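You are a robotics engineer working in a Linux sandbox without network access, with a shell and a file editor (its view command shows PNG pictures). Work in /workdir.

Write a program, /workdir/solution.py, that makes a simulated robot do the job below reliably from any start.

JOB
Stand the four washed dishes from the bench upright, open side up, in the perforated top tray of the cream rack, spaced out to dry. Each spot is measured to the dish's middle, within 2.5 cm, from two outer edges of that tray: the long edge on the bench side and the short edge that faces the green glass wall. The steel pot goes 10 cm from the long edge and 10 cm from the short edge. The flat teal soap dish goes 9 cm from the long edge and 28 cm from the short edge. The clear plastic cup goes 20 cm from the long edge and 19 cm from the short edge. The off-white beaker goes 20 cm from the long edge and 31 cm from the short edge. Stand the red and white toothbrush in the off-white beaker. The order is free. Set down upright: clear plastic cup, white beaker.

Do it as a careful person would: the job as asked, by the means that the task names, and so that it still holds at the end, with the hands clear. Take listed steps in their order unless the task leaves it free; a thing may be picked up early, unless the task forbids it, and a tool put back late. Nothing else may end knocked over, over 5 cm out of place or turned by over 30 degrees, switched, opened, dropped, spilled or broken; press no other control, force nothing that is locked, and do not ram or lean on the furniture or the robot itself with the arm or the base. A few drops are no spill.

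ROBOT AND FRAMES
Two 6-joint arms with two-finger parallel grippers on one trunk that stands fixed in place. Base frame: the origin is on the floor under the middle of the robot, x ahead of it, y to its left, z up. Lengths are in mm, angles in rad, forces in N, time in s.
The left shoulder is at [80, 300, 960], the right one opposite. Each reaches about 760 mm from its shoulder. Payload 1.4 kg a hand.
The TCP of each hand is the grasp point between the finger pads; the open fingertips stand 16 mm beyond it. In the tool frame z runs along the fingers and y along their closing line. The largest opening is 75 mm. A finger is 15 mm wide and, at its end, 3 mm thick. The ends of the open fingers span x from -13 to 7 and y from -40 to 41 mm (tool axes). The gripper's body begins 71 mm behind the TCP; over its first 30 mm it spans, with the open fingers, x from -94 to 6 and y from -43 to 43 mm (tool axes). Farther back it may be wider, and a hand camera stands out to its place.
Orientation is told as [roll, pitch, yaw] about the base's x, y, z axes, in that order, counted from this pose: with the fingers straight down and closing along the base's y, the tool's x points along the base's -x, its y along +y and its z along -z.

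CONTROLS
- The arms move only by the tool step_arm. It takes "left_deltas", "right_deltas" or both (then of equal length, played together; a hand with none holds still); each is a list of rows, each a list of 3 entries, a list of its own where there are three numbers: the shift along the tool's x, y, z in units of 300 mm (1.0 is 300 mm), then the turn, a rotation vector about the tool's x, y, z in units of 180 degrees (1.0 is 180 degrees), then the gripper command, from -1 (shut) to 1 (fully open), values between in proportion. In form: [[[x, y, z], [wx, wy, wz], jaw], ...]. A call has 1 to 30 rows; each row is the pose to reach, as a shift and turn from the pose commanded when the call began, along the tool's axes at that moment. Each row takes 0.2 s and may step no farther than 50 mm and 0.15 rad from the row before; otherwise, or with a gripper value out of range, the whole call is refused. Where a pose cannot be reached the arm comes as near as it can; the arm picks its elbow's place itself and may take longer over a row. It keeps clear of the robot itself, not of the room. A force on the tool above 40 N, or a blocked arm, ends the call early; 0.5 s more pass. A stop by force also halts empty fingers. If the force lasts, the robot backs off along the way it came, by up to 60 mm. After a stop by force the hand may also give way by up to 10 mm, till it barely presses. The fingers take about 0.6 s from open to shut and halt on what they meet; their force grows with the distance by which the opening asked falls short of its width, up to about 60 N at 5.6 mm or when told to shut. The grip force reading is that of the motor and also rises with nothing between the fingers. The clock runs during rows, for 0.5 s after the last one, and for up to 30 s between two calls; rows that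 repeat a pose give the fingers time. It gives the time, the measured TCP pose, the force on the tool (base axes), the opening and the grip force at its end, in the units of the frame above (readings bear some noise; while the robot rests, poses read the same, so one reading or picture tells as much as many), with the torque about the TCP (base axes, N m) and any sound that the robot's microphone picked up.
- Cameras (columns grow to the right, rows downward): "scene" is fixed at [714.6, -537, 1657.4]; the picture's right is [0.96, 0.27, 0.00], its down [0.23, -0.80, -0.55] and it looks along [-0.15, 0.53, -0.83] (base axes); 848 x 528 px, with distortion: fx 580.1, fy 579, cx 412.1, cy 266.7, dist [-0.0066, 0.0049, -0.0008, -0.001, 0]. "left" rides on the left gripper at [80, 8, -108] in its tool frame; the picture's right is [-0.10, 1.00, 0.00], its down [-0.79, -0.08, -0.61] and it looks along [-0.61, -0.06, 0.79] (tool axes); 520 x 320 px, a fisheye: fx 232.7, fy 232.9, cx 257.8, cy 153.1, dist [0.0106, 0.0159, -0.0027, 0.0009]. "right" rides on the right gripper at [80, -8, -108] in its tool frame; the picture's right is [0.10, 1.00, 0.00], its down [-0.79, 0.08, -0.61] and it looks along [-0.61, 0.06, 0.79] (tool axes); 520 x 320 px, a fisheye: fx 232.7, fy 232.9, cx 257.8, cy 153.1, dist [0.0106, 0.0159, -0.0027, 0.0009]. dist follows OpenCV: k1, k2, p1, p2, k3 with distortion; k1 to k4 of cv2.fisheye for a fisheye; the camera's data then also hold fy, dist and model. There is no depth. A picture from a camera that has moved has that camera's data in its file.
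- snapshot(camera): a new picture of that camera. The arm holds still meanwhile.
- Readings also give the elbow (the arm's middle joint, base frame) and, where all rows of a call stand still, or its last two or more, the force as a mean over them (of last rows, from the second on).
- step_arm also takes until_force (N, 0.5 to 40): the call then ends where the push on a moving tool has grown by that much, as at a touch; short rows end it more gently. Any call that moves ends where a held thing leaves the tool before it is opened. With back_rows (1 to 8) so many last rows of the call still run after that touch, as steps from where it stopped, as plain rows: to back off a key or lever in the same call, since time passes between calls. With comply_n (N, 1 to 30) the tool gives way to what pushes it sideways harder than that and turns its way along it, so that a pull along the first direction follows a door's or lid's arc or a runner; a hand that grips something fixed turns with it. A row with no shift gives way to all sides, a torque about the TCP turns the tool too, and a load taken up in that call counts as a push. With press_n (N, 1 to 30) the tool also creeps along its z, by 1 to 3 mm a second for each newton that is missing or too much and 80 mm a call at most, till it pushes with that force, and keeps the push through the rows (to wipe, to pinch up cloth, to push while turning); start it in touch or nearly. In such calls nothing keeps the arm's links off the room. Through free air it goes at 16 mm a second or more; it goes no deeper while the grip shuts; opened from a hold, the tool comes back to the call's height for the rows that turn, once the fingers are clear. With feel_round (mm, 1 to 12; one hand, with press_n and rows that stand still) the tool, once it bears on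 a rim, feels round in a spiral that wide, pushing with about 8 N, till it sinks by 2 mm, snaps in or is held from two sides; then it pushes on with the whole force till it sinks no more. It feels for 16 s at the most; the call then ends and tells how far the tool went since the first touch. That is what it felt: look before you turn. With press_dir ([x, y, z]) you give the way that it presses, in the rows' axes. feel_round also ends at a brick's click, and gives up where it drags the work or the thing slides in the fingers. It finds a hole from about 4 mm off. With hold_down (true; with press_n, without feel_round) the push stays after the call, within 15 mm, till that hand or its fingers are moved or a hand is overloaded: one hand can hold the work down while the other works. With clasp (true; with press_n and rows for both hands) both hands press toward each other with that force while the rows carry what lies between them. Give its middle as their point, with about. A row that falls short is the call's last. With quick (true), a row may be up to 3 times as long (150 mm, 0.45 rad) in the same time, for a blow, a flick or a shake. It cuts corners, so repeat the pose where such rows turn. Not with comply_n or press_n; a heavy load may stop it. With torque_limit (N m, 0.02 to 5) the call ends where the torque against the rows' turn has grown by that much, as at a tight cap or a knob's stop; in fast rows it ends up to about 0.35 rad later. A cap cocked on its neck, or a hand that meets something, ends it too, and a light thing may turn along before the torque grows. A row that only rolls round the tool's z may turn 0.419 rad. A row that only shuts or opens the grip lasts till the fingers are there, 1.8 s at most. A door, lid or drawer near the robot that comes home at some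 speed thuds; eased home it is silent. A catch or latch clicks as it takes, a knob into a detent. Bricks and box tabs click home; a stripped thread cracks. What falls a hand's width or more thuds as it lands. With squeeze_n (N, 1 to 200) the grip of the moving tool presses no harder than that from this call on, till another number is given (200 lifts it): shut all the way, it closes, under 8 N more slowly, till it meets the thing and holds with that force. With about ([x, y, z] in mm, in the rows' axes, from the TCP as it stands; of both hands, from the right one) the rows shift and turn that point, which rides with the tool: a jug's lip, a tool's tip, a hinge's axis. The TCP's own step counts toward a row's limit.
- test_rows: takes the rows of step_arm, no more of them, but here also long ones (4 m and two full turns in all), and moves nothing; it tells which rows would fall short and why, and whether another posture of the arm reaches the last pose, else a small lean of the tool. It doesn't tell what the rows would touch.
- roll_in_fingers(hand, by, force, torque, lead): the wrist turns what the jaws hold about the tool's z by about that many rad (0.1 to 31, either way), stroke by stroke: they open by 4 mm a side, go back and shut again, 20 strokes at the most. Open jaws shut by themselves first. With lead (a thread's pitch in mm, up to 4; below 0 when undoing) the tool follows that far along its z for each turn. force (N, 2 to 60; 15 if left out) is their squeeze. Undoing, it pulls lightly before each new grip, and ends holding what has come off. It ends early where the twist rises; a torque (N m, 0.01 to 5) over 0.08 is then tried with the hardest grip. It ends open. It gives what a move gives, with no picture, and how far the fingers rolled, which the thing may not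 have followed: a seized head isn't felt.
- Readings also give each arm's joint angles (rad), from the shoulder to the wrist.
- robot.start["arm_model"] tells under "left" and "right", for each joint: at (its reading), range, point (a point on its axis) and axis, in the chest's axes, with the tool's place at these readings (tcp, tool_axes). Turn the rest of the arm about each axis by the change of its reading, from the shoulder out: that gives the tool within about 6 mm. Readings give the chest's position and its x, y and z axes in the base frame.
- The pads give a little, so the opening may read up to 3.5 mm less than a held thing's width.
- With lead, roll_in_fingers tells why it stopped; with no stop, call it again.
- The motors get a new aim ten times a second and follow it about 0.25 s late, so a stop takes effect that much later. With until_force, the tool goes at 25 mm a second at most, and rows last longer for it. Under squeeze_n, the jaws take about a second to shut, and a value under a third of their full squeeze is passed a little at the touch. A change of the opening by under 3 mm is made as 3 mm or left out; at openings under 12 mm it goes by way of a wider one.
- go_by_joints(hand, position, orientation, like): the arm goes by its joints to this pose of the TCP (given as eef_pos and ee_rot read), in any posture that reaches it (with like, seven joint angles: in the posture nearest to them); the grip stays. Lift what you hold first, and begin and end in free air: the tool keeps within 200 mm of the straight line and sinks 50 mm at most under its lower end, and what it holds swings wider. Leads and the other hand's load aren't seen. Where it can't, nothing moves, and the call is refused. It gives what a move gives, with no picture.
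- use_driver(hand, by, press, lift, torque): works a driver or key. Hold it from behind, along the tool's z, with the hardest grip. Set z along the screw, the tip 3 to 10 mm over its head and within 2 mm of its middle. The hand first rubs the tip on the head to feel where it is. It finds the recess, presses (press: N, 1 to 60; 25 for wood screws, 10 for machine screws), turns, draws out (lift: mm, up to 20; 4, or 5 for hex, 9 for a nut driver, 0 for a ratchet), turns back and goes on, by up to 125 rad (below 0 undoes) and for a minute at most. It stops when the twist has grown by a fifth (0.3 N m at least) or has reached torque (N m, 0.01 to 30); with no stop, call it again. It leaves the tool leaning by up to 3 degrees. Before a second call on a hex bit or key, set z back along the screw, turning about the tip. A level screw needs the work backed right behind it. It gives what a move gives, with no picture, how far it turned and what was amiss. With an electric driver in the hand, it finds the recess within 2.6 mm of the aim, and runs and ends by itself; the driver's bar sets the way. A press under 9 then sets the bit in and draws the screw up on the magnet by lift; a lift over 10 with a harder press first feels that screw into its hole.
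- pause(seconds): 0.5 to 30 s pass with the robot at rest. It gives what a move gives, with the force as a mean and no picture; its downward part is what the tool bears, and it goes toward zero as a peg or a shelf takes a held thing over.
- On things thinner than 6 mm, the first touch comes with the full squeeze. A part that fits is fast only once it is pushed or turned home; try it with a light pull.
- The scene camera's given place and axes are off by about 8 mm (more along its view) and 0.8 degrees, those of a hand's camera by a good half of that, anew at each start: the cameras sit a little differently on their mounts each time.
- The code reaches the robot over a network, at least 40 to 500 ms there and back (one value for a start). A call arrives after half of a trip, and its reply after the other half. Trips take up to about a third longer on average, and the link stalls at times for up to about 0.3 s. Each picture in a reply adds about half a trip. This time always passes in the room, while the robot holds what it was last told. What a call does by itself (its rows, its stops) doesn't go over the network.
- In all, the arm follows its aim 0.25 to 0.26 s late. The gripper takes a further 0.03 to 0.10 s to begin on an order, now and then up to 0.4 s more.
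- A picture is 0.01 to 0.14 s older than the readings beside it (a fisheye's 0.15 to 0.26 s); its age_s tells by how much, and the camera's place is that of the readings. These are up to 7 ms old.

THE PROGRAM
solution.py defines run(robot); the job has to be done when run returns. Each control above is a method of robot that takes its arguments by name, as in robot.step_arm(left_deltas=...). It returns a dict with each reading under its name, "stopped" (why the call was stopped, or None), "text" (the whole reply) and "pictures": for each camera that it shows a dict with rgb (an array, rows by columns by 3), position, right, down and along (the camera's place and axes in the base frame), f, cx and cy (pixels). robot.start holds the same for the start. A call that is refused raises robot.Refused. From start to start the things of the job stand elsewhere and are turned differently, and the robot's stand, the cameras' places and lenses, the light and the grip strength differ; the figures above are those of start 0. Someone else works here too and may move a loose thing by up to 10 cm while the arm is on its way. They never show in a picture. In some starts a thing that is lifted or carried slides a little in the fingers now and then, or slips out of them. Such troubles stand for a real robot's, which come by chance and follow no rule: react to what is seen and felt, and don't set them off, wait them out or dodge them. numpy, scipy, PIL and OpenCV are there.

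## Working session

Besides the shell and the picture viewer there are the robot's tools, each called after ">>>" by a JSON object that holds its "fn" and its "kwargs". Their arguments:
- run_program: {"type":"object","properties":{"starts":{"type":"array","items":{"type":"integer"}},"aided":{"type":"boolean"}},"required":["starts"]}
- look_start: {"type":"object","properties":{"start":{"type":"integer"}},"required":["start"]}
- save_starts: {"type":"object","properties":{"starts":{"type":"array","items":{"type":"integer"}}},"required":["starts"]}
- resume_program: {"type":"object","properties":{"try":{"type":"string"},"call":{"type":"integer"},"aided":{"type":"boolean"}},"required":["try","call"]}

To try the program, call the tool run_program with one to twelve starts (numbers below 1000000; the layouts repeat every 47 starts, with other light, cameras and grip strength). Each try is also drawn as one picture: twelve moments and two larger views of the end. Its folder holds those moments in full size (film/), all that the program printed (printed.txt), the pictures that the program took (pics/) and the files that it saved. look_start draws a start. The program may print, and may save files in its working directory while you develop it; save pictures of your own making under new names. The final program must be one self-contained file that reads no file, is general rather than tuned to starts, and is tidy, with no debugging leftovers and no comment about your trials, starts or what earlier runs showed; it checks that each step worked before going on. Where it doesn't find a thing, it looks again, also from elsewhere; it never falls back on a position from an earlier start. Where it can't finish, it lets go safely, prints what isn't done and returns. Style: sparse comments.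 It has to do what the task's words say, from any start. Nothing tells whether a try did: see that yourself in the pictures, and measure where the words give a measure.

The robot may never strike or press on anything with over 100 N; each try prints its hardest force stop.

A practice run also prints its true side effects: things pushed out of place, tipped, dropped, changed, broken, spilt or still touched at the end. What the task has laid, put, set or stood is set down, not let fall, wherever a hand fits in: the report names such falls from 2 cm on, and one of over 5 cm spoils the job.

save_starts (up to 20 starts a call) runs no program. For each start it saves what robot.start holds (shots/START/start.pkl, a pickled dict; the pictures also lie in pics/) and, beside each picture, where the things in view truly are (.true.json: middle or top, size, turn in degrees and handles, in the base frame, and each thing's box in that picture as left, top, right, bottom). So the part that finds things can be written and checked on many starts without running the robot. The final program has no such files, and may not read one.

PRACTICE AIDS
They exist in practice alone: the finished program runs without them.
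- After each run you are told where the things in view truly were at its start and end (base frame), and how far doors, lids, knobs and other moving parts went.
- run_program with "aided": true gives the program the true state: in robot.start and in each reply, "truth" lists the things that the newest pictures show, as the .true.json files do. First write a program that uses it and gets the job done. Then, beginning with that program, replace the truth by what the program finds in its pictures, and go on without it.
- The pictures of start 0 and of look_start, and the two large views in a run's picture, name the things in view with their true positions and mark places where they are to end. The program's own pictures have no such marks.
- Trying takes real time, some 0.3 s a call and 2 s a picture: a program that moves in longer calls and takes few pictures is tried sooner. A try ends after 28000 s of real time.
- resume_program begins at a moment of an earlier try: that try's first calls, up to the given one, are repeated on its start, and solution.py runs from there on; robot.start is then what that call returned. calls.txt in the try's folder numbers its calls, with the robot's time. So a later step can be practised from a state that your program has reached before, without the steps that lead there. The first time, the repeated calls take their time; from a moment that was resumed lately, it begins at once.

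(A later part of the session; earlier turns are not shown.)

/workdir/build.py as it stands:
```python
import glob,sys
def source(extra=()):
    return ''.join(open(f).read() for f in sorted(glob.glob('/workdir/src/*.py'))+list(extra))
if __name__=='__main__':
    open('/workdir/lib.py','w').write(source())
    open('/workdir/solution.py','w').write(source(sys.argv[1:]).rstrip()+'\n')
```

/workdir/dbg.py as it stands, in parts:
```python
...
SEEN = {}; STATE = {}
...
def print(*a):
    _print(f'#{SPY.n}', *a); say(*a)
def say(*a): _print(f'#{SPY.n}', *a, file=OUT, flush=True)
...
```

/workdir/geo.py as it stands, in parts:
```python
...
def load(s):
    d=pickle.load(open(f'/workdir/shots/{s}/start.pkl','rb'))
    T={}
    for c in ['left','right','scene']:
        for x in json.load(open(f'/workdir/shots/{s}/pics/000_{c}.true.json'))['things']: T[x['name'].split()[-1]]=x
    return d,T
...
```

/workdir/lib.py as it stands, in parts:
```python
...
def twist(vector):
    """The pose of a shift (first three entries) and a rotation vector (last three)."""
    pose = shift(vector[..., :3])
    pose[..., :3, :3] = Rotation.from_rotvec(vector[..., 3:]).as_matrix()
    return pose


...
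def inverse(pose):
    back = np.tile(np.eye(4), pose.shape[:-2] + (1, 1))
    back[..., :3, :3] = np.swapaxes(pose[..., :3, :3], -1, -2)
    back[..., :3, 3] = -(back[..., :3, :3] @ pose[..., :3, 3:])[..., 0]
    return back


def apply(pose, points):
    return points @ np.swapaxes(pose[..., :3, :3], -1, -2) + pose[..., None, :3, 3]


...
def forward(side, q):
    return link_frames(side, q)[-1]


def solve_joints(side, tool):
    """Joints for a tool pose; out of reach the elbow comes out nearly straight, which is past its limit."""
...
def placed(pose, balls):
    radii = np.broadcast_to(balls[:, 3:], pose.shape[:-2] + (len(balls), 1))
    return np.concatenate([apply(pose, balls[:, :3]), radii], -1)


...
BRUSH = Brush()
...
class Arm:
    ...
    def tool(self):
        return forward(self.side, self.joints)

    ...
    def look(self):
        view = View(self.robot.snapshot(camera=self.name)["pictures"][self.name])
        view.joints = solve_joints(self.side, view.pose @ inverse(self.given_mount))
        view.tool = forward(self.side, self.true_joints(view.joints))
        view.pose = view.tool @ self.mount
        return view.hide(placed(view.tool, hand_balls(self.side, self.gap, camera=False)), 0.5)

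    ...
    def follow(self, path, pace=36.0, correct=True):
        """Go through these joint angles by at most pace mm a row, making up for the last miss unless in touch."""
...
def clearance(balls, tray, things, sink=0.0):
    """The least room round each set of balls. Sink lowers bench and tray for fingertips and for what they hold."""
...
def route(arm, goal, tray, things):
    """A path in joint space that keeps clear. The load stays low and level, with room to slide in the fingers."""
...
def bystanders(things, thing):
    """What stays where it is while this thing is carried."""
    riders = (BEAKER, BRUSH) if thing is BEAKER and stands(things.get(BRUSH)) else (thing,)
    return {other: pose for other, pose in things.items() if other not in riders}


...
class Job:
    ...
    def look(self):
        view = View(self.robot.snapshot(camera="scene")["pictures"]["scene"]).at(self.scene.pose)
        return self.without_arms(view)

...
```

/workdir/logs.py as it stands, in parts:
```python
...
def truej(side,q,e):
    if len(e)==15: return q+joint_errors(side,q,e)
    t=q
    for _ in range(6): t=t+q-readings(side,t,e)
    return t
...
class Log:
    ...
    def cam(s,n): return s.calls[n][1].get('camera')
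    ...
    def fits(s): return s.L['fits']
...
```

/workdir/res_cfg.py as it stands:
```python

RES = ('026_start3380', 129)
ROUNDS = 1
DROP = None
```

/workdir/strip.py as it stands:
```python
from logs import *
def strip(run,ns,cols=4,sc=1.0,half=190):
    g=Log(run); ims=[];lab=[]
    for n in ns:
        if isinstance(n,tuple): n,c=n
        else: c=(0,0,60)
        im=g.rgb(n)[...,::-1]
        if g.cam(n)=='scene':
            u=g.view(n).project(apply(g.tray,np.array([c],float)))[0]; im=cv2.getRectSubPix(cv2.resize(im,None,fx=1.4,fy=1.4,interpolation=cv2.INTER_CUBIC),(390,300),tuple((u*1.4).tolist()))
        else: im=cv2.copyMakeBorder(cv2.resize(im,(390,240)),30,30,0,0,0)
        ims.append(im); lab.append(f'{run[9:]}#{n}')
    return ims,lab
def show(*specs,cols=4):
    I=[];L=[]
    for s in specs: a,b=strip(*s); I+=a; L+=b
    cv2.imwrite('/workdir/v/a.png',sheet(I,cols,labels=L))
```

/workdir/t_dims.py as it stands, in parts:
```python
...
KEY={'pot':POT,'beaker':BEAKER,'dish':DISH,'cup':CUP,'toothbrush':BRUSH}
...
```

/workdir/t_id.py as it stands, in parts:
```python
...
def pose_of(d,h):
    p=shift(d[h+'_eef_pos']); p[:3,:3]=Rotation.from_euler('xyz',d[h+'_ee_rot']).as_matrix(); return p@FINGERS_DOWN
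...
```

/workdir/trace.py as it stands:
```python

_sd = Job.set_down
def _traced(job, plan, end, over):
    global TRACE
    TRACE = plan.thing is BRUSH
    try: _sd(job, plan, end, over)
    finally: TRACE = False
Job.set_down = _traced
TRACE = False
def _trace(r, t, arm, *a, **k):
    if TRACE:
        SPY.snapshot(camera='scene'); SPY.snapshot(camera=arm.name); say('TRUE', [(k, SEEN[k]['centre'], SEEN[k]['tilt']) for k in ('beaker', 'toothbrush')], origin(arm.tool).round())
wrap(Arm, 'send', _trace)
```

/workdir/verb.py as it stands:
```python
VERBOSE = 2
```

```bash
cd /workdir && grep -v "SURVEY" runs/029_start3380/dbg.txt | cut -c1-170 | tail -42
```

```text
#14    send 1 miss [-0.1  0.2  0.1] F [-13.9, 7.1, 1.9] gap 33.2
#14 down [1.2 0.6 0.9]
#15    send 1 miss [ 2.  -0.8  0.5] F [-3.8, 0.8, 2.0] gap 6.0
#15 grip 0 gap 6.0 F 25.8 miss [ 2.  -0.8  0.5]
#16    send 11 miss [ 0.2  0.9 -2.5] F [2.0, -1.4, -2.8] gap 6.2
#18 fit 2 toothbrush q 0.76 seen 28 ev 18.7 moved [ 1.9 -1.  -1.6 -0.8  1.3 -1. ] err [ 1.7 -0.8  0.6] tilt 89/88
#18 fit 2 toothbrush q 0.77 seen 28 ev 18.7 moved [ 2.9 -1.2 -1.8 -3.2  1.1 -0.9] err [ 2.7 -0.8  0.3] tilt 89/88
#19    send 25 miss [ 0.8 -0.4  2.6] F [2.6, -1.4, 0.7] gap 6.2
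#21 TRUE [('beaker', [325.0, 168.0, 863.0], 0), ('toothbrush', [409.0, 114.0, 1005.0], 44)] [ 393.  141. 1042.]
#22    send 10 miss [-1.3  0.2  0.7] F [2.5, -3.7, 3.6] gap 6.2
#24 TRUE [('beaker', [325.0, 168.0, 863.0], 0), ('toothbrush', [330.0, 185.0, 1024.0], 17)] [ 324.  196. 1071.]
#26 fit 2 toothbrush q 0.79 seen 31 ev 21.5 moved [ 0.5  0.5  1.7  0.2 -1.4  0.5] err [-1.   2.4 -2.2] tilt 17/17
#26 fit 2 toothbrush q 0.79 seen 31 ev 21.5 moved [ 0.5  0.9  1.8  0.9 -1.5  0.7] err [-0.9  2.1 -2.2] tilt 17/17
#27    send 1 miss [-2.1  1.3 -1.6] F [0.1, 1.2, 2.6] gap 6.2
#29 TRUE [('beaker', [325.0, 168.0, 863.0], 0), ('toothbrush', [331.0, 187.0, 1023.0], 16)] [ 324.  198. 1069.]
#30    send 1 miss [-0.7  0.7 -2.9] F [0.1, 2.1, -0.9] gap 6.2
#32 TRUE [('beaker', [325.0, 168.0, 863.0], 0), ('toothbrush', [332.0, 186.0, 1022.0], 16)] [ 325.  197. 1067.]
#33    send 1 miss [-0.  -0.1 -1.8] F [-0.8, 4.1, -4.3] gap 6.2
#35 TRUE [('beaker', [325.0, 168.0, 863.0], 0), ('toothbrush', [333.0, 185.0, 1023.0], 16)] [ 326.  196. 1068.]
#36    send 8 miss [-0.2 -0.6 -0.1] F [0.1, -0.2, 2.4] gap 6.2
#38 TRUE [('beaker', [325.0, 168.0, 863.0], 0), ('toothbrush', [330.0, 174.0, 951.0], 16)] [322. 184. 997.]
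#39    send 5 miss [-0.5 -0.5  0.2] F [0.4, -0.4, 0.9] gap 6.2
#41 TRUE [('beaker', [325.0, 168.0, 863.0], 0), ('toothbrush', [330.0, 173.0, 918.0], 16)] [322. 184. 964.]
#42    send 2 miss [-0.2 -0.9 -0.1] F [-0.4, 0.1, 2.5] gap 6.2
#44 TRUE [('beaker', [325.0, 168.0, 863.0], 0), ('toothbrush', [330.0, 173.0, 911.0], 16)] [322. 184. 957.]
#45    send 1 miss [ 0.2 -1.2  2.4] F [-1.1, 1.5, 3.0] gap 6.2
#47 TRUE [('beaker', [326.0, 168.0, 863.0], 0), ('toothbrush', [331.0, 173.0, 910.0], 16)] [322. 184. 956.]
#48    send 1 miss [ 2.4 -2.   5.4] F [0.5, 0.5, 4.8] gap 6.2
#50 TRUE [('beaker', [331.0, 166.0, 863.0], 0), ('toothbrush', [334.0, 172.0, 910.0], 16)] [324. 183. 955.]
#51    send 1 miss [ 1.  -0.3  0.6] F [0.2, -0.2, 1.7] gap 6.2
#53 TRUE [('beaker', [331.0, 167.0, 863.0], 0), ('toothbrush', [335.0, 171.0, 910.0], 16)] [325. 183. 956.]
#53 down [ 3.4 -2.4 -1. ]
#54    send 4 miss [ 0.7 -0.2  0.1] F [0.5, 2.3, 1.2] gap 34.2
#56 TRUE [('beaker', [332.0, 167.0, 863.0], 0), ('toothbrush', [347.0, 183.0, 904.0], 28)] [325. 183. 955.]
#56 grip 34 gap 34.2 F 0.1 miss [ 0.7 -0.2  0.1]
#57    send 3 miss [ 0.4 -0.4 -0.2] F [1.7, 1.2, -2.3] gap 34.2
#59 TRUE [('beaker', [332.0, 167.0, 863.0], 0), ('toothbrush', [347.0, 183.0, 904.0], 28)] [309. 177. 973.]
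#60    send 6 miss [-0.1  0.5 -0.1] F [2.3, 2.2, -2.3] gap 34.2
#62 TRUE [('beaker', [332.0, 167.0, 863.0], 0), ('toothbrush', [347.0, 183.0, 904.0], 28)] [ 254.  160. 1036.]
#63    send 25 miss [-0.3 -0.7 -0.2] F [-3.4, -1.7, -3.5] gap 34.2
#64 Not in place: steel pot
#64 time 101 cpu 13
```

```bash
cd /workdir && python3 build.py verb.py dbg.py; python3 -c "print([47*(100+i)+l for i,l in enumerate((17,24,6,11,44,18,5,45,46,2))])"
```

```text
[4717, 4771, 4800, 4852, 4932, 4953, 4987, 5074, 5122, 5125]
```

>>> {"fn": "run_program", "kwargs": {"starts": [4717,4771,4800,4852,4932,4953,4987,5074,5122,5125], "aided": true}}

```text
start 4717: the program ran to its end; ended at 391 s after 209 calls; force stops 0; side effects: none; picture: runs/030_start4717/film.png
truly, at the start (base frame, mm): steel pot middle [728.0, -210.0, 826.0], turned -90.0 degrees; top rack tray top [440.0, 0.0, 820.0], turned -90.0 degrees; soap dish middle [754.0, 308.0, 808.0], turned -90.0 degrees; clear dosing cup middle [697.0, -60.0, 835.0], turned -90.0 degrees; white beaker middle [759.0, 120.0, 843.0], turned -127.0 degrees; old toothbrush middle [715.0, 3.0, 805.0], turned -90.0 degrees
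truly, at the end (base frame, mm): steel pot middle [476.0, -89.0, 846.0], turned -49.0 degrees; top rack tray top [440.0, 0.0, 820.0], turned -90.0 degrees; soap dish middle [484.0, 83.0, 828.0], turned 168.0 degrees; clear dosing cup middle [375.0, 1.0, 855.0], turned -81.0 degrees; white beaker middle [386.0, 119.0, 863.0], turned -167.0 degrees; old toothbrush middle [367.0, 118.0, 905.0], turned -123.0 degrees; frosted sliding door middle [111.0, -727.0, 1021.0], slid to 650.0 (shut 0.0, open 650.0)
truly, parts that move: frosted sliding door slides from 0 (shut) to 650 (open) mm: 650 at the start, 650 to 650 on the way, 650 at the end; green bench drawer slides from 0 (shut) to 330 (open) mm: 0 at the start, 0 to 0 on the way, 0 at the end; yellow bench drawer slides from 0 (shut) to 330 (open) mm: 0 at the start, 0 to 0 on the way, 0 at the end
#43 the soap dish has been moved
#209 Everything is in place.
#209 time 537 cpu 55

start 4771: the program ran to its end; ended at 339 s after 218 calls; force stops 0; side effects: none; picture: runs/030_start4771/film.png
truly, at the start (base frame, mm): steel pot middle [728.0, -210.0, 826.0], turned -90.0 degrees; top rack tray top [440.0, 0.0, 820.0], turned -90.0 degrees; soap dish middle [707.0, 261.0, 808.0], turned -90.0 degrees; clear dosing cup middle [697.0, -60.0, 835.0], turned -90.0 degrees; white beaker middle [810.0, 128.0, 843.0], turned -41.0 degrees; old toothbrush middle [715.0, 3.0, 805.0], turned -90.0 degrees
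truly, at the end (base frame, mm): steel pot middle [478.0, -86.0, 846.0], turned -44.0 degrees; top rack tray top [440.0, 0.0, 820.0], turned -90.0 degrees; soap dish middle [487.0, 90.0, 828.0], turned -140.0 degrees; clear dosing cup middle [374.0, 3.0, 855.0], turned -86.0 degrees; white beaker middle [377.0, 123.0, 863.0], turned -101.0 degrees; old toothbrush middle [359.0, 131.0, 905.0], turned -135.0 degrees
truly, parts that move: frosted sliding door slides from 0 (shut) to 650 (open) mm: 650 at the start, 650 to 650 on the way, 650 at the end; green bench drawer slides from 0 (shut) to 330 (open) mm: 0 at the start, 0 to 0 on the way, 0 at the end; yellow bench drawer slides from 0 (shut) to 330 (open) mm: 0 at the start, 0 to 0 on the way, 0 at the end
#218 Everything is in place.
#218 time 506 cpu 58

start 4800: the program ran to its end; ended at 341 s after 187 calls; force stops 0; side effects: none; picture: runs/030_start4800/film.png
truly, at the start (base frame, mm): steel pot middle [728.0, -260.0, 826.0], turned -90.0 degrees; top rack tray top [440.0, -50.0, 820.0], turned -90.0 degrees; soap dish middle [653.0, 245.0, 808.0], turned -90.0 degrees; clear dosing cup middle [697.0, -110.0, 835.0], turned -90.0 degrees; white beaker middle [718.0, 38.0, 843.0], turned 62.0 degrees; old toothbrush middle [715.0, -47.0, 805.0], turned -90.0 degrees
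truly, at the end (base frame, mm): steel pot middle [478.0, -140.0, 846.0], turned -51.0 degrees; top rack tray top [440.0, -50.0, 820.0], turned -90.0 degrees; soap dish middle [488.0, 37.0, 828.0], turned -130.0 degrees; clear dosing cup middle [382.0, -52.0, 855.0], turned -99.0 degrees; white beaker middle [384.0, 69.0, 863.0], turned 11.0 degrees; old toothbrush middle [399.0, 52.0, 903.0], turned 68.0 degrees
truly, parts that move: green bench drawer slides from 0 (shut) to 330 (open) mm: 0 at the start, 0 to 0 on the way, 0 at the end; yellow bench drawer slides from 0 (shut) to 330 (open) mm: 0 at the start, 0 to 0 on the way, 0 at the end
#187 Everything is in place.
#187 time 475 cpu 50

start 4852: the program ran to its end; ended at 357 s after 183 calls; force stops 0; side effects: none; picture: runs/030_start4852/film.png
truly, at the start (base frame, mm): steel pot middle [728.0, -260.0, 826.0], turned -90.0 degrees; top rack tray top [440.0, -50.0, 820.0], turned -90.0 degrees; soap dish middle [773.0, 286.0, 808.0], turned -90.0 degrees; clear dosing cup middle [697.0, -110.0, 835.0], turned -90.0 degrees; white beaker middle [627.0, 85.0, 843.0], turned 12.0 degrees; old toothbrush middle [715.0, -47.0, 805.0], turned -90.0 degrees
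truly, at the end (base frame, mm): steel pot middle [478.0, -140.0, 846.0], turned -45.0 degrees; top rack tray top [440.0, -50.0, 820.0], turned -90.0 degrees; soap dish middle [486.0, 34.0, 828.0], turned -91.0 degrees; clear dosing cup middle [374.0, -49.0, 855.0], turned -96.0 degrees; white beaker middle [375.0, 67.0, 863.0], turned 12.0 degrees; old toothbrush middle [569.0, 16.0, 852.0], turned -175.0 degrees
truly, parts that move: green bench drawer slides from 0 (shut) to 330 (open) mm: 0 at the start, 0 to 0 on the way, 0 at the end; yellow bench drawer slides from 0 (shut) to 330 (open) mm: 0 at the start, 0 to 0 on the way, 0 at the end
#143 STOPPED stopped in row 12 (right hand): the held thing left the tool; the commanded pose is now the measured one
#143 the right arm was stopped: stopped in row 12 (right hand): the held thing left the tool; the commanded pose is now the measured one
#183 Not in place: toothbrush
#183 time 504 cpu 53

start 4932: the program ran to its end; ended at 323 s after 191 calls; force stops 0; side effects: none; picture: runs/030_start4932/film.png
truly, at the start (base frame, mm): steel pot middle [678.0, -210.0, 826.0], turned -90.0 degrees; top rack tray top [390.0, 0.0, 820.0], turned -90.0 degrees; soap dish middle [585.0, 118.0, 808.0], turned -90.0 degrees; clear dosing cup middle [647.0, -60.0, 835.0], turned -90.0 degrees; white beaker middle [705.0, 108.0, 843.0], turned -102.0 degrees; old toothbrush middle [665.0, 3.0, 805.0], turned -90.0 degrees; green bench drawer middle [754.0, 250.0, 669.0], slid to 0.0 (shut 0.0, open 330.0); yellow bench drawer middle [754.0, -297.0, 669.0], slid to 0.0 (shut 0.0, open 330.0)
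truly, at the end (base frame, mm): steel pot middle [427.0, -87.0, 846.0], turned -41.0 degrees; top rack tray top [390.0, 0.0, 820.0], turned -90.0 degrees; soap dish middle [436.0, 89.0, 828.0], turned -31.0 degrees; clear dosing cup middle [328.0, 2.0, 855.0], turned -19.0 degrees; white beaker middle [324.0, 116.0, 863.0], turned 177.0 degrees; old toothbrush middle [305.0, 112.0, 905.0], turned -114.0 degrees
truly, parts that move: green bench drawer slides from 0 (shut) to 330 (open) mm: 0 at the start, 0 to 0 on the way, 0 at the end; yellow bench drawer slides from 0 (shut) to 330 (open) mm: 0 at the start, 0 to 0 on the way, 0 at the end; frosted sliding door slides from 0 (shut) to 650 (open) mm: 650 at the start, 650 to 650 on the way, 650 at the end
#191 Everything is in place.
#191 time 480 cpu 53

start 4953: the program ran to its end; ended at 360 s after 186 calls; force stops 0; side effects: none; picture: runs/030_start4953/film.png
truly, at the start (base frame, mm): steel pot middle [678.0, -260.0, 826.0], turned -90.0 degrees; top rack tray top [390.0, -50.0, 820.0], turned -90.0 degrees; soap dish middle [747.0, 241.0, 808.0], turned -90.0 degrees; clear dosing cup middle [647.0, -110.0, 835.0], turned -90.0 degrees; white beaker middle [668.0, 53.0, 843.0], turned 103.0 degrees; old toothbrush middle [665.0, -47.0, 805.0], turned -90.0 degrees; yellow bench drawer middle [754.0, -347.0, 669.0], slid to 0.0 (shut 0.0, open 330.0); green bench drawer middle [754.0, 200.0, 669.0], slid to 0.0 (shut 0.0, open 330.0)
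truly, at the end (base frame, mm): steel pot middle [427.0, -139.0, 846.0], turned -33.0 degrees; top rack tray top [390.0, -50.0, 820.0], turned -90.0 degrees; soap dish middle [436.0, 36.0, 828.0], turned -92.0 degrees; clear dosing cup middle [323.0, -51.0, 855.0], turned -89.0 degrees; white beaker middle [329.0, 69.0, 863.0], turned 101.0 degrees; old toothbrush middle [347.0, 54.0, 903.0], turned 88.0 degrees
truly, parts that move: yellow bench drawer slides from 0 (shut) to 330 (open) mm: 0 at the start, 0 to 0 on the way, 0 at the end; green bench drawer slides from 0 (shut) to 330 (open) mm: 0 at the start, 0 to 0 on the way, 0 at the end; frosted sliding door slides from 0 (shut) to 650 (open) mm: 650 at the start, 650 to 650 on the way, 650 at the end
#186 Everything is in place.
#186 time 514 cpu 57

start 4987: the program ran to its end; ended at 326 s after 202 calls; force stops 0; side effects: none; picture: runs/030_start4987/film.png
truly, at the start (base frame, mm): steel pot middle [678.0, -260.0, 826.0], turned -90.0 degrees; top rack tray top [390.0, -50.0, 820.0], turned -90.0 degrees; soap dish middle [652.0, 245.0, 808.0], turned -90.0 degrees; clear dosing cup middle [647.0, -110.0, 835.0], turned -90.0 degrees; white beaker middle [704.0, 38.0, 843.0], turned 80.0 degrees; old toothbrush middle [665.0, -47.0, 805.0], turned -90.0 degrees; yellow bench drawer middle [754.0, -347.0, 669.0], slid to 0.0 (shut 0.0, open 330.0); green bench drawer middle [754.0, 200.0, 669.0], slid to 0.0 (shut 0.0, open 330.0)
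truly, at the end (base frame, mm): steel pot middle [426.0, -140.0, 846.0], turned -42.0 degrees; top rack tray top [390.0, -50.0, 820.0], turned -90.0 degrees; soap dish middle [440.0, 35.0, 828.0], turned -93.0 degrees; clear dosing cup middle [324.0, -51.0, 855.0], turned -69.0 degrees; white beaker middle [331.0, 67.0, 863.0], turned 33.0 degrees; old toothbrush middle [345.0, 48.0, 902.0], turned 85.0 degrees
truly, parts that move: yellow bench drawer slides from 0 (shut) to 330 (open) mm: 0 at the start, 0 to 0 on the way, 0 at the end; green bench drawer slides from 0 (shut) to 330 (open) mm: 0 at the start, 0 to 0 on the way, 0 at the end
#43 the soap dish has been moved
#202 Everything is in place.
#202 time 477 cpu 59

start 5074: the program ran to its end; ended at 321 s after 186 calls; force stops 0; side effects: none; picture: runs/030_start5074/film.png
truly, at the start (base frame, mm): steel pot middle [804.0, 154.0, 826.0], turned -45.0 degrees; top rack tray top [453.0, 99.0, 820.0], turned -45.0 degrees; soap dish middle [567.0, 563.0, 808.0], turned -45.0 degrees; clear dosing cup middle [677.0, 239.0, 835.0], turned -45.0 degrees; white beaker middle [600.0, 406.0, 843.0], turned 19.0 degrees; old toothbrush middle [645.0, 296.0, 805.0], turned -45.0 degrees; green bench drawer middle [533.0, 533.0, 669.0], slid to 0.0 (shut 0.0, open 330.0)
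truly, at the end (base frame, mm): steel pot middle [546.0, 58.0, 846.0], turned -67.0 degrees; top rack tray top [453.0, 99.0, 820.0], turned -45.0 degrees; soap dish middle [422.0, 190.0, 828.0], turned -45.0 degrees; clear dosing cup middle [406.0, 50.0, 855.0], turned -35.0 degrees; white beaker middle [325.0, 133.0, 863.0], turned 18.0 degrees; old toothbrush middle [314.0, 112.0, 902.0], turned 9.0 degrees; green bench drawer middle [533.0, 533.0, 669.0], slid to 0.0 (shut 0.0, open 330.0)
truly, parts that move: green bench drawer slides from 0 (shut) to 330 (open) mm: 0 at the start, 0 to 0 on the way, 0 at the end; yellow bench drawer slides from 0 (shut) to 330 (open) mm: 0 at the start, 0 to 0 on the way, 0 at the end
#186 Everything is in place.
#186 time 463 cpu 51

start 5122: the program ran to its end; ended at 385 s after 188 calls; force stops 0; side effects: none; picture: runs/030_start5122/film.png
truly, at the start (base frame, mm): steel pot middle [678.0, -160.0, 826.0], turned -90.0 degrees; top rack tray top [390.0, 50.0, 820.0], turned -90.0 degrees; soap dish middle [777.0, 354.0, 808.0], turned -90.0 degrees; clear dosing cup middle [647.0, -10.0, 835.0], turned -90.0 degrees; white beaker middle [770.0, 126.0, 843.0], turned -57.0 degrees; old toothbrush middle [665.0, 53.0, 805.0], turned -90.0 degrees; green bench drawer middle [754.0, 300.0, 669.0], slid to 0.0 (shut 0.0, open 330.0); yellow bench drawer middle [754.0, -247.0, 669.0], slid to 0.0 (shut 0.0, open 330.0)
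truly, at the end (base frame, mm): steel pot middle [427.0, -39.0, 846.0], turned -61.0 degrees; top rack tray top [390.0, 50.0, 820.0], turned -90.0 degrees; soap dish middle [436.0, 135.0, 828.0], turned -89.0 degrees; clear dosing cup middle [327.0, 48.0, 855.0], turned -120.0 degrees; white beaker middle [336.0, 167.0, 863.0], turned -121.0 degrees; old toothbrush middle [349.0, 182.0, 904.0], turned 122.0 degrees
truly, parts that move: green bench drawer slides from 0 (shut) to 330 (open) mm: 0 at the start, 0 to 0 on the way, 0 at the end; yellow bench drawer slides from 0 (shut) to 330 (open) mm: 0 at the start, 0 to 0 on the way, 0 at the end; frosted sliding door slides from 0 (shut) to 650 (open) mm: 650 at the start, 650 to 650 on the way, 650 at the end
#188 Everything is in place.
#188 time 535 cpu 55

start 5125: the program ran to its end; ended at 395 s after 200 calls; force stops 0; side effects: none; picture: runs/030_start5125/film.png
truly, at the start (base frame, mm): steel pot middle [678.0, -160.0, 826.0], turned -90.0 degrees; top rack tray top [390.0, 50.0, 820.0], turned -90.0 degrees; soap dish middle [632.0, 163.0, 808.0], turned -90.0 degrees; clear dosing cup middle [647.0, -10.0, 835.0], turned -90.0 degrees; white beaker middle [747.0, 166.0, 843.0], turned 177.0 degrees; old toothbrush middle [665.0, 53.0, 805.0], turned -90.0 degrees; green bench drawer middle [754.0, 300.0, 669.0], slid to 0.0 (shut 0.0, open 330.0); yellow bench drawer middle [754.0, -247.0, 669.0], slid to 0.0 (shut 0.0, open 330.0)
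truly, at the end (base frame, mm): steel pot middle [431.0, -35.0, 846.0], turned -55.0 degrees; top rack tray top [390.0, 50.0, 820.0], turned -90.0 degrees; soap dish middle [435.0, 139.0, 828.0], turned -90.0 degrees; clear dosing cup middle [327.0, 50.0, 855.0], turned -130.0 degrees; white beaker middle [328.0, 168.0, 863.0], turned 132.0 degrees; old toothbrush middle [331.0, 145.0, 903.0], turned 44.0 degrees
truly, parts that move: green bench drawer slides from 0 (shut) to 330 (open) mm: 0 at the start, 0 to 0 on the way, 0 at the end; yellow bench drawer slides from 0 (shut) to 330 (open) mm: 0 at the start, 0 to 0 on the way, 0 at the end; frosted sliding door slides from 0 (shut) to 650 (open) mm: 650 at the start, 650 to 650 on the way, 650 at the end
#41 the soap dish has been moved
#200 Everything is in place.
#200 time 541 cpu 59
```

```bash
cd /workdir; sed -n '/PLAN toothbrush/,/PLAN steel/p' runs/030_start4852/dbg.txt | cut -c1-170 | grep -v SURVEY; python3 t_depth.py '030_*' | cut -c1-150; python3 - <<'EOF'
from strip import *
g=Log('030_start4852'); print([(n,g.cam(n)) for n in g.calls if 120<n<160 and g.cam(n)], g.truths[183]['toothbrush'])
ns=[n for n in g.calls if 128<n<152 and g.cam(n)]
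show(('030_start4852',[(n,(130,30,30)) for n in ns]))
EOF
```

```text
#124 PLAN toothbrush ('right', 'firm True open 34 place 3.8 tilt 43 askew 20', [-45.0, -2.0, 17.0])
#125    send 13 miss [-1.5  2.   5.1] F [3.5, -0.2, 1.4] gap 33.0
#126    send 6 miss [-1.   3.5 -2.9] F [-11.2, -4.8, -0.5] gap 33.0
#128 fit 2 toothbrush q 0.69 seen 13 ev 8.4 moved [-1.7 -0.2 -0.5  0.   0.   0.5] err [-2.4  0.  -0.5] tilt 90/90
#129    send 3 miss [-2.5  1.5 -5.5] F [-13.8, -4.6, 0.2] gap 33.0
#131 fit 2 toothbrush q 0.68 seen 7 ev 4.7 moved [ 0.   0.4  0.1  0.   0.  -0.3] err [-2.4  0.4 -0.4] tilt 90/90
#132    send 2 miss [ 3.  -2.3 -3. ] F [-14.4, -5.2, 0.0] gap 33.0
#133    send 2 miss [-0.  -2.  -3.4] F [-13.1, -4.6, 0.8] gap 33.0
#134    send 1 miss [ 0.9 -0.8 -0.1] F [5.8, 3.6, 0.8] gap 33.0
#135    send 4 miss [-0.6 -1.3  0.4] F [10.1, 4.7, 4.4] gap 33.0
#136    send 2 miss [-0.4 -1.6  3.4] F [-5.8, -2.4, 3.8] gap 33.0
#137    send 1 miss [ 0.5 -1.1  6.6] F [-0.2, 0.9, 3.2] gap 33.0
#138    send 1 miss [ 0.5 -0.6  1.1] F [4.3, 3.6, 1.8] gap 33.0
#138 down [ 1.  -1.7  0.7]
#139    send 1 miss [2.8 0.7 0.5] F [3.4, 1.2, 2.9] gap 6.3
#139 grip 0 gap 6.3 F 24.8 miss [2.8 0.7 0.5]
#140    send 11 miss [-1.7 -1.4 -6. ] F [-6.2, -2.3, -2.7] gap 6.3
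#142 fit 2 toothbrush q 0.71 seen 25 ev 15.3 moved [ 4.6  1.9 -2.8  1.5  3.   0.8] err [-1.8  0.6 -1.9] tilt 89/87
#142 fit 2 toothbrush q 0.73 seen 24 ev 15.4 moved [ 6.6  2.5 -3.7  2.4  3.   0.8] err [-0.1  1.8 -2.9] tilt 89/87
#143 STOPPED stopped in row 12 (right hand): the held thing left the tool; the commanded pose is now the measured one
#143 TEXT ['stopped in row 12 (right hand): the held thing left the tool; the commanded pose is now the measured one']
#143 the right arm was stopped: stopped in row 12 (right hand): the held thing left the tool; the commanded pose is now the measured one
#144    send 4 miss [-0.1  0.2 -0. ] F [-1.3, -1.1, -0.5] gap 33.9
#144 grip 34 gap 33.9 F 0.1 miss [-0.1  0.2 -0. ]
#145    send 3 miss [-2.9 -0.4  0.5] F [11.1, 5.6, 2.7] gap 33.9
#146    send 4 miss [-1.  -0.8 -3.4] F [9.9, 4.7, 4.0] gap 33.9
#147    send 16 miss [-0.4 -0.7  5.2] F [3.5, -0.9, 2.2] gap 33.9
#148 locate toothbrush  stayed 0.00 ([106.0, 81.0, 0.0], 'upright', np.True_, 'surprise', np.True_)
#149    send 12 miss [-1.8 -0.5  2.2] F [-6.8, 3.5, -3.8] gap 74.7
#150 agreed toothbrush 0.01 [106.0, 81.0, 0.0] True
#150 locate toothbrush hand stayed 0.21 ([181.0, 25.0, -20.0], 'upright', np.True_, 'surprise', np.False_)
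#151    send 12 miss [-0.7 -2.7 -2.3] F [4.6, 3.0, 3.3] gap 74.7
#151 PLAN toothbrush None
#151 PLAN steel pot ('right', 'firm True open 48.56 place 0.0 tilt 40 askew 0', [-42.0, 51.0, 40.0])
#183 PLAN toothbrush None
#183 Not in place: toothbrush
#183 time 504 cpu 53
4717 153 along -75 q 0.83 shift [-18.4  -0.9  -2.6] down [ 2.1 -2.5 -3.2] zfit -0.9 err [-26.   -7.7 -10.9] pitch -0.7 
4771 169 along -75 q 0.80 shift [-10.    2.3   7.7] down [ 2.2 -2.7 -3.7] zfit -0.2 err [-22.8  -2.2  -8.4] pitch -1.4 
4800 137 along -75 q 0.72 shift [12.1 -3.4 -3.7] down [ 1.3  0.2 -0.4] zfit 1.0 err [11.9 -0.6 -0.6] pitch 1.7 
4852 141 along -45 q 0.80 shift [12.7  1.9 -1.9] down [ 1.  -1.7  0.7] zfit -0.4 err [ 5.5  3.6 -1.4] pitch 2.3 SLIP
4932 141 along -45 q 0.84 shift [ 9.6  1.2 -2.1] down [ 1.  -0.9  2.2] zfit -0.6 err [ 7.5 10.1  2.4] pitch -4.6 
4953 139 along -45 q 0.82 shift [ 3.2  1.3 -2.8] down [1.4 0.1 0.4] zfit -0.8 err [ 3.9  3.  -1.4] pitch 3.2 
4987 157 along -45 q 0.82 shift [10.6  0.8 -3. ] down [ 2.2 -1.1  1.6] zfit -1.1 err [ 7.6  0.2 -2.3] pitch -2.4 
5074 137 along -44 q 0.84 shift [-1.   0.3 -2.8] down [1.7 1.2 1.2] zfit -1.5 err [ 3.1  3.  -1.5] pitch 0.2 
5122 138 along -45 q 0.86 shift [ 1.  -1.3 -2.2] down [ 1.9 -0.8  1.1] zfit -0.3 err [ 1.2 -3.5  0.9] pitch 3.5 
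5125 150 along -45 q 0.86 shift [ 4.   0.6 -1.8] down [ 0.8  0.6 -1.5] zfit 1.5 err [ 4.7  0.6 -1.3] pitch -0.1 
[(124, 'scene'), (127, 'right'), (128, 'scene'), (130, 'right'), (131, 'scene'), (141, 'right'), (142, 'scene'), (148, 'scene'), (150, 'left'), (154, 'right'), (155, 'scene'), (157, 'right'), (158, 'scene')] {'name': 'old toothbrush', 'centre': [569.0, 16.0, 852.0], 'size': [17.0, 11.0, 175.0], 'yaw': -175.0, 'tilt': 103, 'foot_top_z': [824.0, 881.0]}
```

View /workdir/v/a.png

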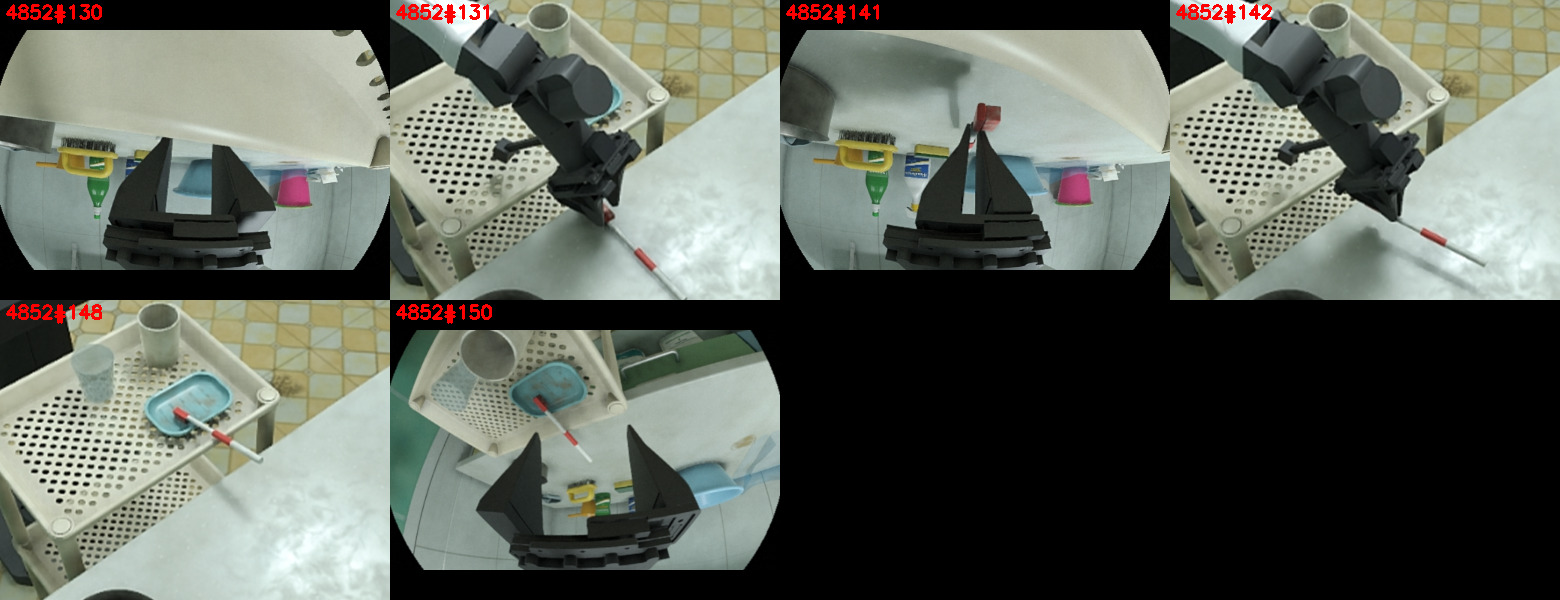

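```bash
cd /workdir && printf "\nRES = ('030_start4852', 123)\nROUNDS = 1\nDROP = None\n" > res_cfg.py; python3 build.py verb.py dbg.py res_cfg.py resume.py
```

```text
(no output)
```

>>> {"fn": "resume_program", "kwargs": {"try": "030_start4852", "call": 123, "aided": true}}

```text
start 4852: the program ran to its end; ended at 312 s after 26 calls; force stops 0; side effects: none; picture: runs/031_start4852/film.png
truly, at the start (base frame, mm): steel pot middle [728.0, -260.0, 826.0], turned -90.0 degrees; top rack tray top [440.0, -50.0, 820.0], turned -90.0 degrees; soap dish middle [773.0, 286.0, 808.0], turned -90.0 degrees; clear dosing cup middle [697.0, -110.0, 835.0], turned -90.0 degrees; white beaker middle [627.0, 85.0, 843.0], turned 12.0 degrees; old toothbrush middle [715.0, -47.0, 805.0], turned -90.0 degrees
truly, at the end (base frame, mm): steel pot middle [728.0, -260.0, 826.0], turned -90.0 degrees; top rack tray top [440.0, -50.0, 820.0], turned -90.0 degrees; soap dish middle [486.0, 34.0, 828.0], turned -91.0 degrees; clear dosing cup middle [374.0, -49.0, 855.0], turned -96.0 degrees; white beaker middle [375.0, 67.0, 863.0], turned 12.0 degrees; old toothbrush middle [619.0, 52.0, 833.0], turned -30.0 degrees; frosted sliding door middle [111.0, -777.0, 1021.0], slid to 650.0 (shut 0.0, open 650.0)
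truly, parts that move: green bench drawer slides from 0 (shut) to 330 (open) mm: 0 at the start, 0 to 0 on the way, 0 at the end; yellow bench drawer slides from 0 (shut) to 330 (open) mm: 0 at the start, 0 to 0 on the way, 0 at the end; frosted sliding door slides from 0 (shut) to 650 (open) mm: 650 at the start, 650 to 650 on the way, 650 at the end
#21 STOPPED stopped in row 9 (right hand): the held thing left the tool; the commanded pose is now the measured one
#21 the right arm was stopped: stopped in row 9 (right hand): the held thing left the tool; the commanded pose is now the measured one
#26 Not in place: toothbrush, steel pot
#26 time 85 cpu 25
```

```bash
cd /workdir && grep -v "SURVEY" runs/031_start4852/dbg.txt | cut -c1-170 | head -42
```

```text
#1 locate beaker  stayed 0.17 ([-64.0, 118.0, 0.0], 'upright', np.True_, 'surprise', np.True_)
#2    send 12 miss [-3.6  0.5  1. ] F [-1.5, 1.2, -1.3] gap 74.7
#3 agreed beaker 0.43 [-65.0, 116.0, 0.0] True
#3 agreed beaker 0.13 [-70.0, -36.0, 26.0] False
#3 agreed beaker 0.12 [-154.0, -49.0, 26.0] False
#3 agreed beaker 0.31 [-77.0, 7.0, 26.0] False
#3 agreed beaker 0.43 [-64.0, 118.0, 0.0] True
#3 agreed beaker 0.23 [-42.0, 103.0, 26.0] False
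#3 agreed beaker 0.18 [-124.0, 152.0, 26.0] False
#3 locate beaker hand stayed 0.01 ([-64.0, 118.0, 0.0], 'upright', np.True_, 'surprise', np.True_)
#4    send 12 miss [ 1.3  3.5 -0.1] F [-1.0, -2.5, -3.6] gap 74.7
#4 PLAN toothbrush ('right', 'firm True open 34 place 3.8 tilt 43 askew 20', [-45.0, -2.0, 17.0])
#5    send 13 miss [-1.3  5.  -1.9] F [-11.4, -1.1, -2.3] gap 33.0
#6    send 6 miss [ 1.8 -3.3  1.4] F [-12.4, -5.8, -0.2] gap 33.0
#8 fit 2 toothbrush q 0.73 seen 18 ev 11.5 moved [-1.4  0.1 -0.3  0.   0.   0.8] err [-2.2  0.3 -0.3] tilt 90/90
#9    send 3 miss [ 1.4 -0.6  1.6] F [-11.6, -4.3, -0.1] gap 33.0
#11 fit 2 toothbrush q 0.76 seen 9 ev 6.7 moved [-0.   0.1 -0.2  0.   0.  -0.8] err [-2.1  0.4 -0.5] tilt 90/90
#12    send 2 miss [ 0.9  1.1 -0.2] F [-12.3, -4.6, 0.8] gap 33.0
#13    send 2 miss [ 0.9  0.3 -0.9] F [-14.4, -5.2, -0.1] gap 33.0
#14    send 3 miss [-0.   0.8  1. ] F [2.1, 1.6, 3.7] gap 33.0
#15    send 1 miss [-0.3  0.7  3.8] F [0.4, 0.1, 4.8] gap 33.0
#16    send 1 miss [-0.7  1.2  0.3] F [-10.2, -4.4, 3.2] gap 33.0
#16 down [-1.   1.9  0.6]
#17    send 1 miss [2.5 2.4 0.4] F [-11.6, -4.3, 0.7] gap 6.3
#17 grip 0 gap 6.3 F 25.5 miss [2.5 2.4 0.4]
#18    send 11 miss [-2.  -1.2 -6.4] F [13.3, 5.1, -2.3] gap 6.3
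#20 fit 2 toothbrush q 0.69 seen 25 ev 14.6 moved [ 2.7  0.5 -5.8  0.6  5.5 -0.1] err [-2.1  1.8 -3.8] tilt 89/84
#20 fit 2 toothbrush q 0.72 seen 24 ev 14.7 moved [ 2.9  1.6 -7.6 -0.2  6.8  0.6] err [-2.2  3.  -5.5] tilt 89/83
#21 STOPPED stopped in row 9 (right hand): the held thing left the tool; the commanded pose is now the measured one
#21 TEXT ['stopped in row 9 (right hand): the held thing left the tool; the commanded pose is now the measured one']
#21 the right arm was stopped: stopped in row 9 (right hand): the held thing left the tool; the commanded pose is now the measured one
#22    send 4 miss [-0.3  0.2  0.1] F [-4.1, -3.1, -1.7] gap 33.9
#22 grip 34 gap 33.9 F 0.0 miss [-0.3  0.2  0.1]
#23    send 4 miss [-4.8  0.6  0.6] F [-4.3, -1.7, -3.5] gap 33.9
#24    send 5 miss [-1.8 -0.3  3.1] F [11.1, 6.0, 3.4] gap 33.9
#25    send 17 miss [-1.5 -0.4  4.9] F [4.2, -2.9, 2.3] gap 33.9
#26 Not in place: toothbrush, steel pot
#26 time 85 cpu 25
```

```bash
cd /workdir; cat > t_slip.py <<'EOF'
from logs import *
import sys
np.set_printoptions(precision=0,suppress=True,linewidth=200)
def trace(run,n,full=True):
    g=Log(run); k,kw,r=g.calls[n]; h='left' if 'left_deltas' in kw else 'right'; i=int(h=='right'); side=1-2*i; e=g.L['errors'][i]
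    f=[f for f in g.fits() if f[0]<n and f[1]=='toothbrush'][-2]; held=inverse(f[5])@f[4][0]
    P0=pose_of(g.reads[n-1],h); st=g.L['state'][max(m for m in g.L['state'] if m<n)]; oth={KEY[a]:p for a,p in st.items() if a!='toothbrush'}
    def show(tag,P):
        T=forward(side,truej(side,solve_joints(side,P),e)); B=T@held; ends=apply(inverse(g.tray)@B,np.array([[-87,0,4.7],[87,0,4.7]]))
        print('  ',tag,'head',ends[0],'tip',ends[1],'room %.0f'%clearance(placed(B,BRUSH.balls)[None],g.tray,oth)[0],'gravity in tool %',100*T[2,:3]*-1)
    print(run,n,h,r['stopped'] and r['stopped'][:18])
    show('start',P0)
    for j,(a,b,jaw) in enumerate(kw[h+'_deltas']):
        if full and j%2==1: show(j+1,P0@twist(np.r_[np.array(a)*300,np.array(b)*np.pi]))
    show('end',pose_of(r,h))
if __name__=='__main__':
    trace('030_start4852',143); trace('031_start4852',21,False); trace('026_start3428',148,False); trace('026_start3428',170,False)
EOF
python3 t_slip.py
```

```text
030_start4852 143 right stopped in row 12 
   start head [188. -17.  19.] tip [351.  44.  10.] room 26 gravity in tool % [68.  0. 74.]
   2 head [172.   0.  42.] tip [339.  50.  30.] room 36 gravity in tool % [ 65. -13.  74.]
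   4 head [154.  16.  64.] tip [323.  54.  44.] room 34 gravity in tool % [ 60. -25.  76.]
   6 head [130.  29.  84.] tip [299.  56.  51.] room 46 gravity in tool % [ 52. -35.  78.]
   8 head [101.  41. 102.] tip [267.  59.  52.] room 53 gravity in tool % [ 40. -42.  81.]
   10 head [ 70.  54. 120.] tip [229.  65.  51.] room 50 gravity in tool % [ 27. -47.  84.]
   12 head [ 40.  70. 142.] tip [190.  79.  54.] room 42 gravity in tool % [ 13. -51.  85.]
   14 head [ 15.  89. 167.] tip [155. 101.  65.] room 34 gravity in tool % [ -1. -56.  83.]
   16 head [ -6. 106. 196.] tip [124. 124.  82.] room 49 gravity in tool % [-15. -59.  79.]
   18 head [-23. 118. 225.] tip [ 93. 143.  98.] room 60 gravity in tool % [-29. -60.  75.]
   end head [ 49.  63. 139.] tip [202.  71.  56.] room 48 gravity in tool % [ 18. -50.  85.]
031_start4852 21 right stopped in row 9 (
   start head [185. -13.  21.] tip [349.  44.   3.] room 18 gravity in tool % [67.  1. 74.]
   end head [ 70.  80. 117.] tip [226. 133.  60.] room 53 gravity in tool % [ 40. -46.  79.]
026_start3428 148 left stopped in row 7 (
   start head [184.   0.  34.] tip [358.  -2.  32.] room 47 gravity in tool % [63. -0. 78.]
   end head [143.  24.  82.] tip [306. -36.  66.] room 47 gravity in tool % [ 53. -33.  78.]
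026_start3428 170 left stopped in row 4 (
   start head [138.   6.  25.] tip [311.   4.  31.] room -0 gravity in tool % [57. -0. 82.]
   end head [141.  23.  75.] tip [312.  51.  70.] room 40 gravity in tool % [50. 20. 84.]
```

```bash
cd /workdir && cat > creep.py <<'EOF'

def _blob(arm, tag):
    v = arm.look(); m = (v.red > .5).astype(np.uint8); m[:40] = 0; m[230:] = 0; m[:, :200] = 0; m[:, 330:] = 0
    n, lab, st, c = cv2.connectedComponentsWithStats(m); i = 1 + st[1:, 4].argmax() if n > 1 else 0
    say('BLOB', tag, c[i].round(2).tolist(), st[i, 4], 'gap', arm.gap, 'F', arm.reading[arm.name + '_finger_force'], SEEN['toothbrush']['tilt'], (100 * -arm.tool[2, :3]).round())
_travel = Job.travel
def _slow_travel(job, arm, tool):
    if not (arm.load and arm.load[0] is BRUSH): return _travel(job, arm, tool)
    for i in range(3):
        _blob(arm, f'still {i}'); arm.reading = SPY.pause(seconds=3)
    path = route(arm, solve_joints(arm.side, tool), job.tray, bystanders(job.things, BRUSH))
    for i in range(0, 24, 3):
        arm.follow(path[i:i + 3], 22); _blob(arm, f'path {i + 3}')
Job.travel = _slow_travel
EOF
python3 build.py verb.py dbg.py res_cfg.py resume.py creep.py
```

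```text
(no output)
```

>>> {"fn": "resume_program", "kwargs": {"try": "030_start4852", "call": 123, "aided": true}}

```text
start 4852: the program ran to its end; ended at 358 s after 60 calls; force stops 0; side effects: none; picture: runs/032_start4852/film.png
truly, at the start (base frame, mm): steel pot middle [728.0, -260.0, 826.0], turned -90.0 degrees; top rack tray top [440.0, -50.0, 820.0], turned -90.0 degrees; soap dish middle [773.0, 286.0, 808.0], turned -90.0 degrees; clear dosing cup middle [697.0, -110.0, 835.0], turned -90.0 degrees; white beaker middle [627.0, 85.0, 843.0], turned 12.0 degrees; old toothbrush middle [715.0, -47.0, 805.0], turned -90.0 degrees
truly, at the end (base frame, mm): steel pot middle [728.0, -260.0, 826.0], turned -90.0 degrees; top rack tray top [440.0, -50.0, 820.0], turned -90.0 degrees; soap dish middle [486.0, 34.0, 828.0], turned -91.0 degrees; clear dosing cup middle [374.0, -49.0, 855.0], turned -96.0 degrees; white beaker middle [376.0, 72.0, 863.0], turned 12.0 degrees; old toothbrush middle [362.0, 89.0, 904.0], turned -141.0 degrees; frosted sliding door middle [111.0, -777.0, 1021.0], slid to 650.0 (shut 0.0, open 650.0)
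truly, parts that move: frosted sliding door slides from 0 (shut) to 650 (open) mm: 650 at the start, 650 to 650 on the way, 650 at the end; yellow bench drawer slides from 0 (shut) to 330 (open) mm: 0 at the start, 0 to 0 on the way, 0 at the end; green bench drawer slides from 0 (shut) to 330 (open) mm: 0 at the start, 0 to 0 on the way, 0 at the end
#60 Not in place: steel pot
#60 time 164 cpu 30
```

```bash
cd /workdir && d=$(ls -d runs/*_start4852 | tail -1); echo $d; grep "BLOB\|STOP\|grip\|down\|fit" $d/dbg.txt | cut -c1-150
```

```text
runs/032_start4852
#8 fit 2 toothbrush q 0.73 seen 17 ev 11.4 moved [-2.2 -0.3 -1.3  0.   0.   0.8] err [-3.  -0.  -1.3] tilt 90/90
#11 fit 2 toothbrush q 0.76 seen 9 ev 6.6 moved [-0.   1.1 -0.6  0.   0.  -0.8] err [-2.9  1.1 -2. ] tilt 90/90
#16 down [-0.9  1.3  1.9]
#17 grip 0 gap 6.3 F 29.0 miss [1.7 1.8 1.1]
#20 fit 2 toothbrush q 0.69 seen 25 ev 14.5 moved [ 3.5  0.9 -5.7  1.1  5.4  0. ] err [-2.8  2.  -4.4] tilt 89/84
#20 fit 2 toothbrush q 0.73 seen 23 ev 14.6 moved [ 3.   3.4 -9.8  3.2  8.4  1.6] err [-3.9  4.  -8.4] tilt 89/81
#21 BLOB still 0 [275.36, 117.28] 1064 gap 6.3 F 29.6 89 [67.  0. 74.]
#23 BLOB still 1 [275.26, 117.35] 1065 gap 6.3 F 29.7 89 [67.  0. 74.]
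#25 BLOB still 2 [275.61, 117.25] 1057 gap 6.3 F 29.1 89 [67.  0. 74.]
#28 BLOB path 3 [275.62, 117.02] 1083 gap 6.3 F 29.1 86 [ 62. -21.  76.]
#30 BLOB path 6 [275.56, 117.05] 1086 gap 6.3 F 29.0 80 [ 49. -37.  79.]
#32 BLOB path 9 [275.33, 117.18] 1106 gap 6.3 F 29.2 69 [ 30. -47.  83.]
#34 BLOB path 12 [275.7, 116.86] 1076 gap 6.3 F 29.0 59 [  8. -52.  85.]
#36 BLOB path 15 [275.69, 116.67] 1074 gap 6.3 F 28.4 47 [-16. -52.  84.]
#38 BLOB path 18 [275.51, 116.61] 1061 gap 6.3 F 29.4 34 [-38. -45.  81.]
#40 BLOB path 21 [275.49, 116.7] 1101 gap 6.3 F 29.0 22 [-54. -30.  79.]
#42 BLOB path 24 [275.02, 116.65] 1092 gap 6.3 F 29.1 12 [-60.  -8.  80.]
#44 fit 2 toothbrush q 0.80 seen 28 ev 19.6 moved [ 6.6 -0.2  4.8 -0.5 -5.3 -0.7] err [-1.7  3.1 -3.3] tilt 12/11
#44 fit 2 toothbrush q 0.81 seen 28 ev 19.8 moved [ 7.6 -0.3  4.9 -2.9 -5.4 -1. ] err [-1.4  3.1 -4.2] tilt 12/11
#55 down [ 1.5  1.9 -4.3]
#56 grip 34 gap 34.2 F 0.1 miss [ 0.2 -0.4 -5.5]
```

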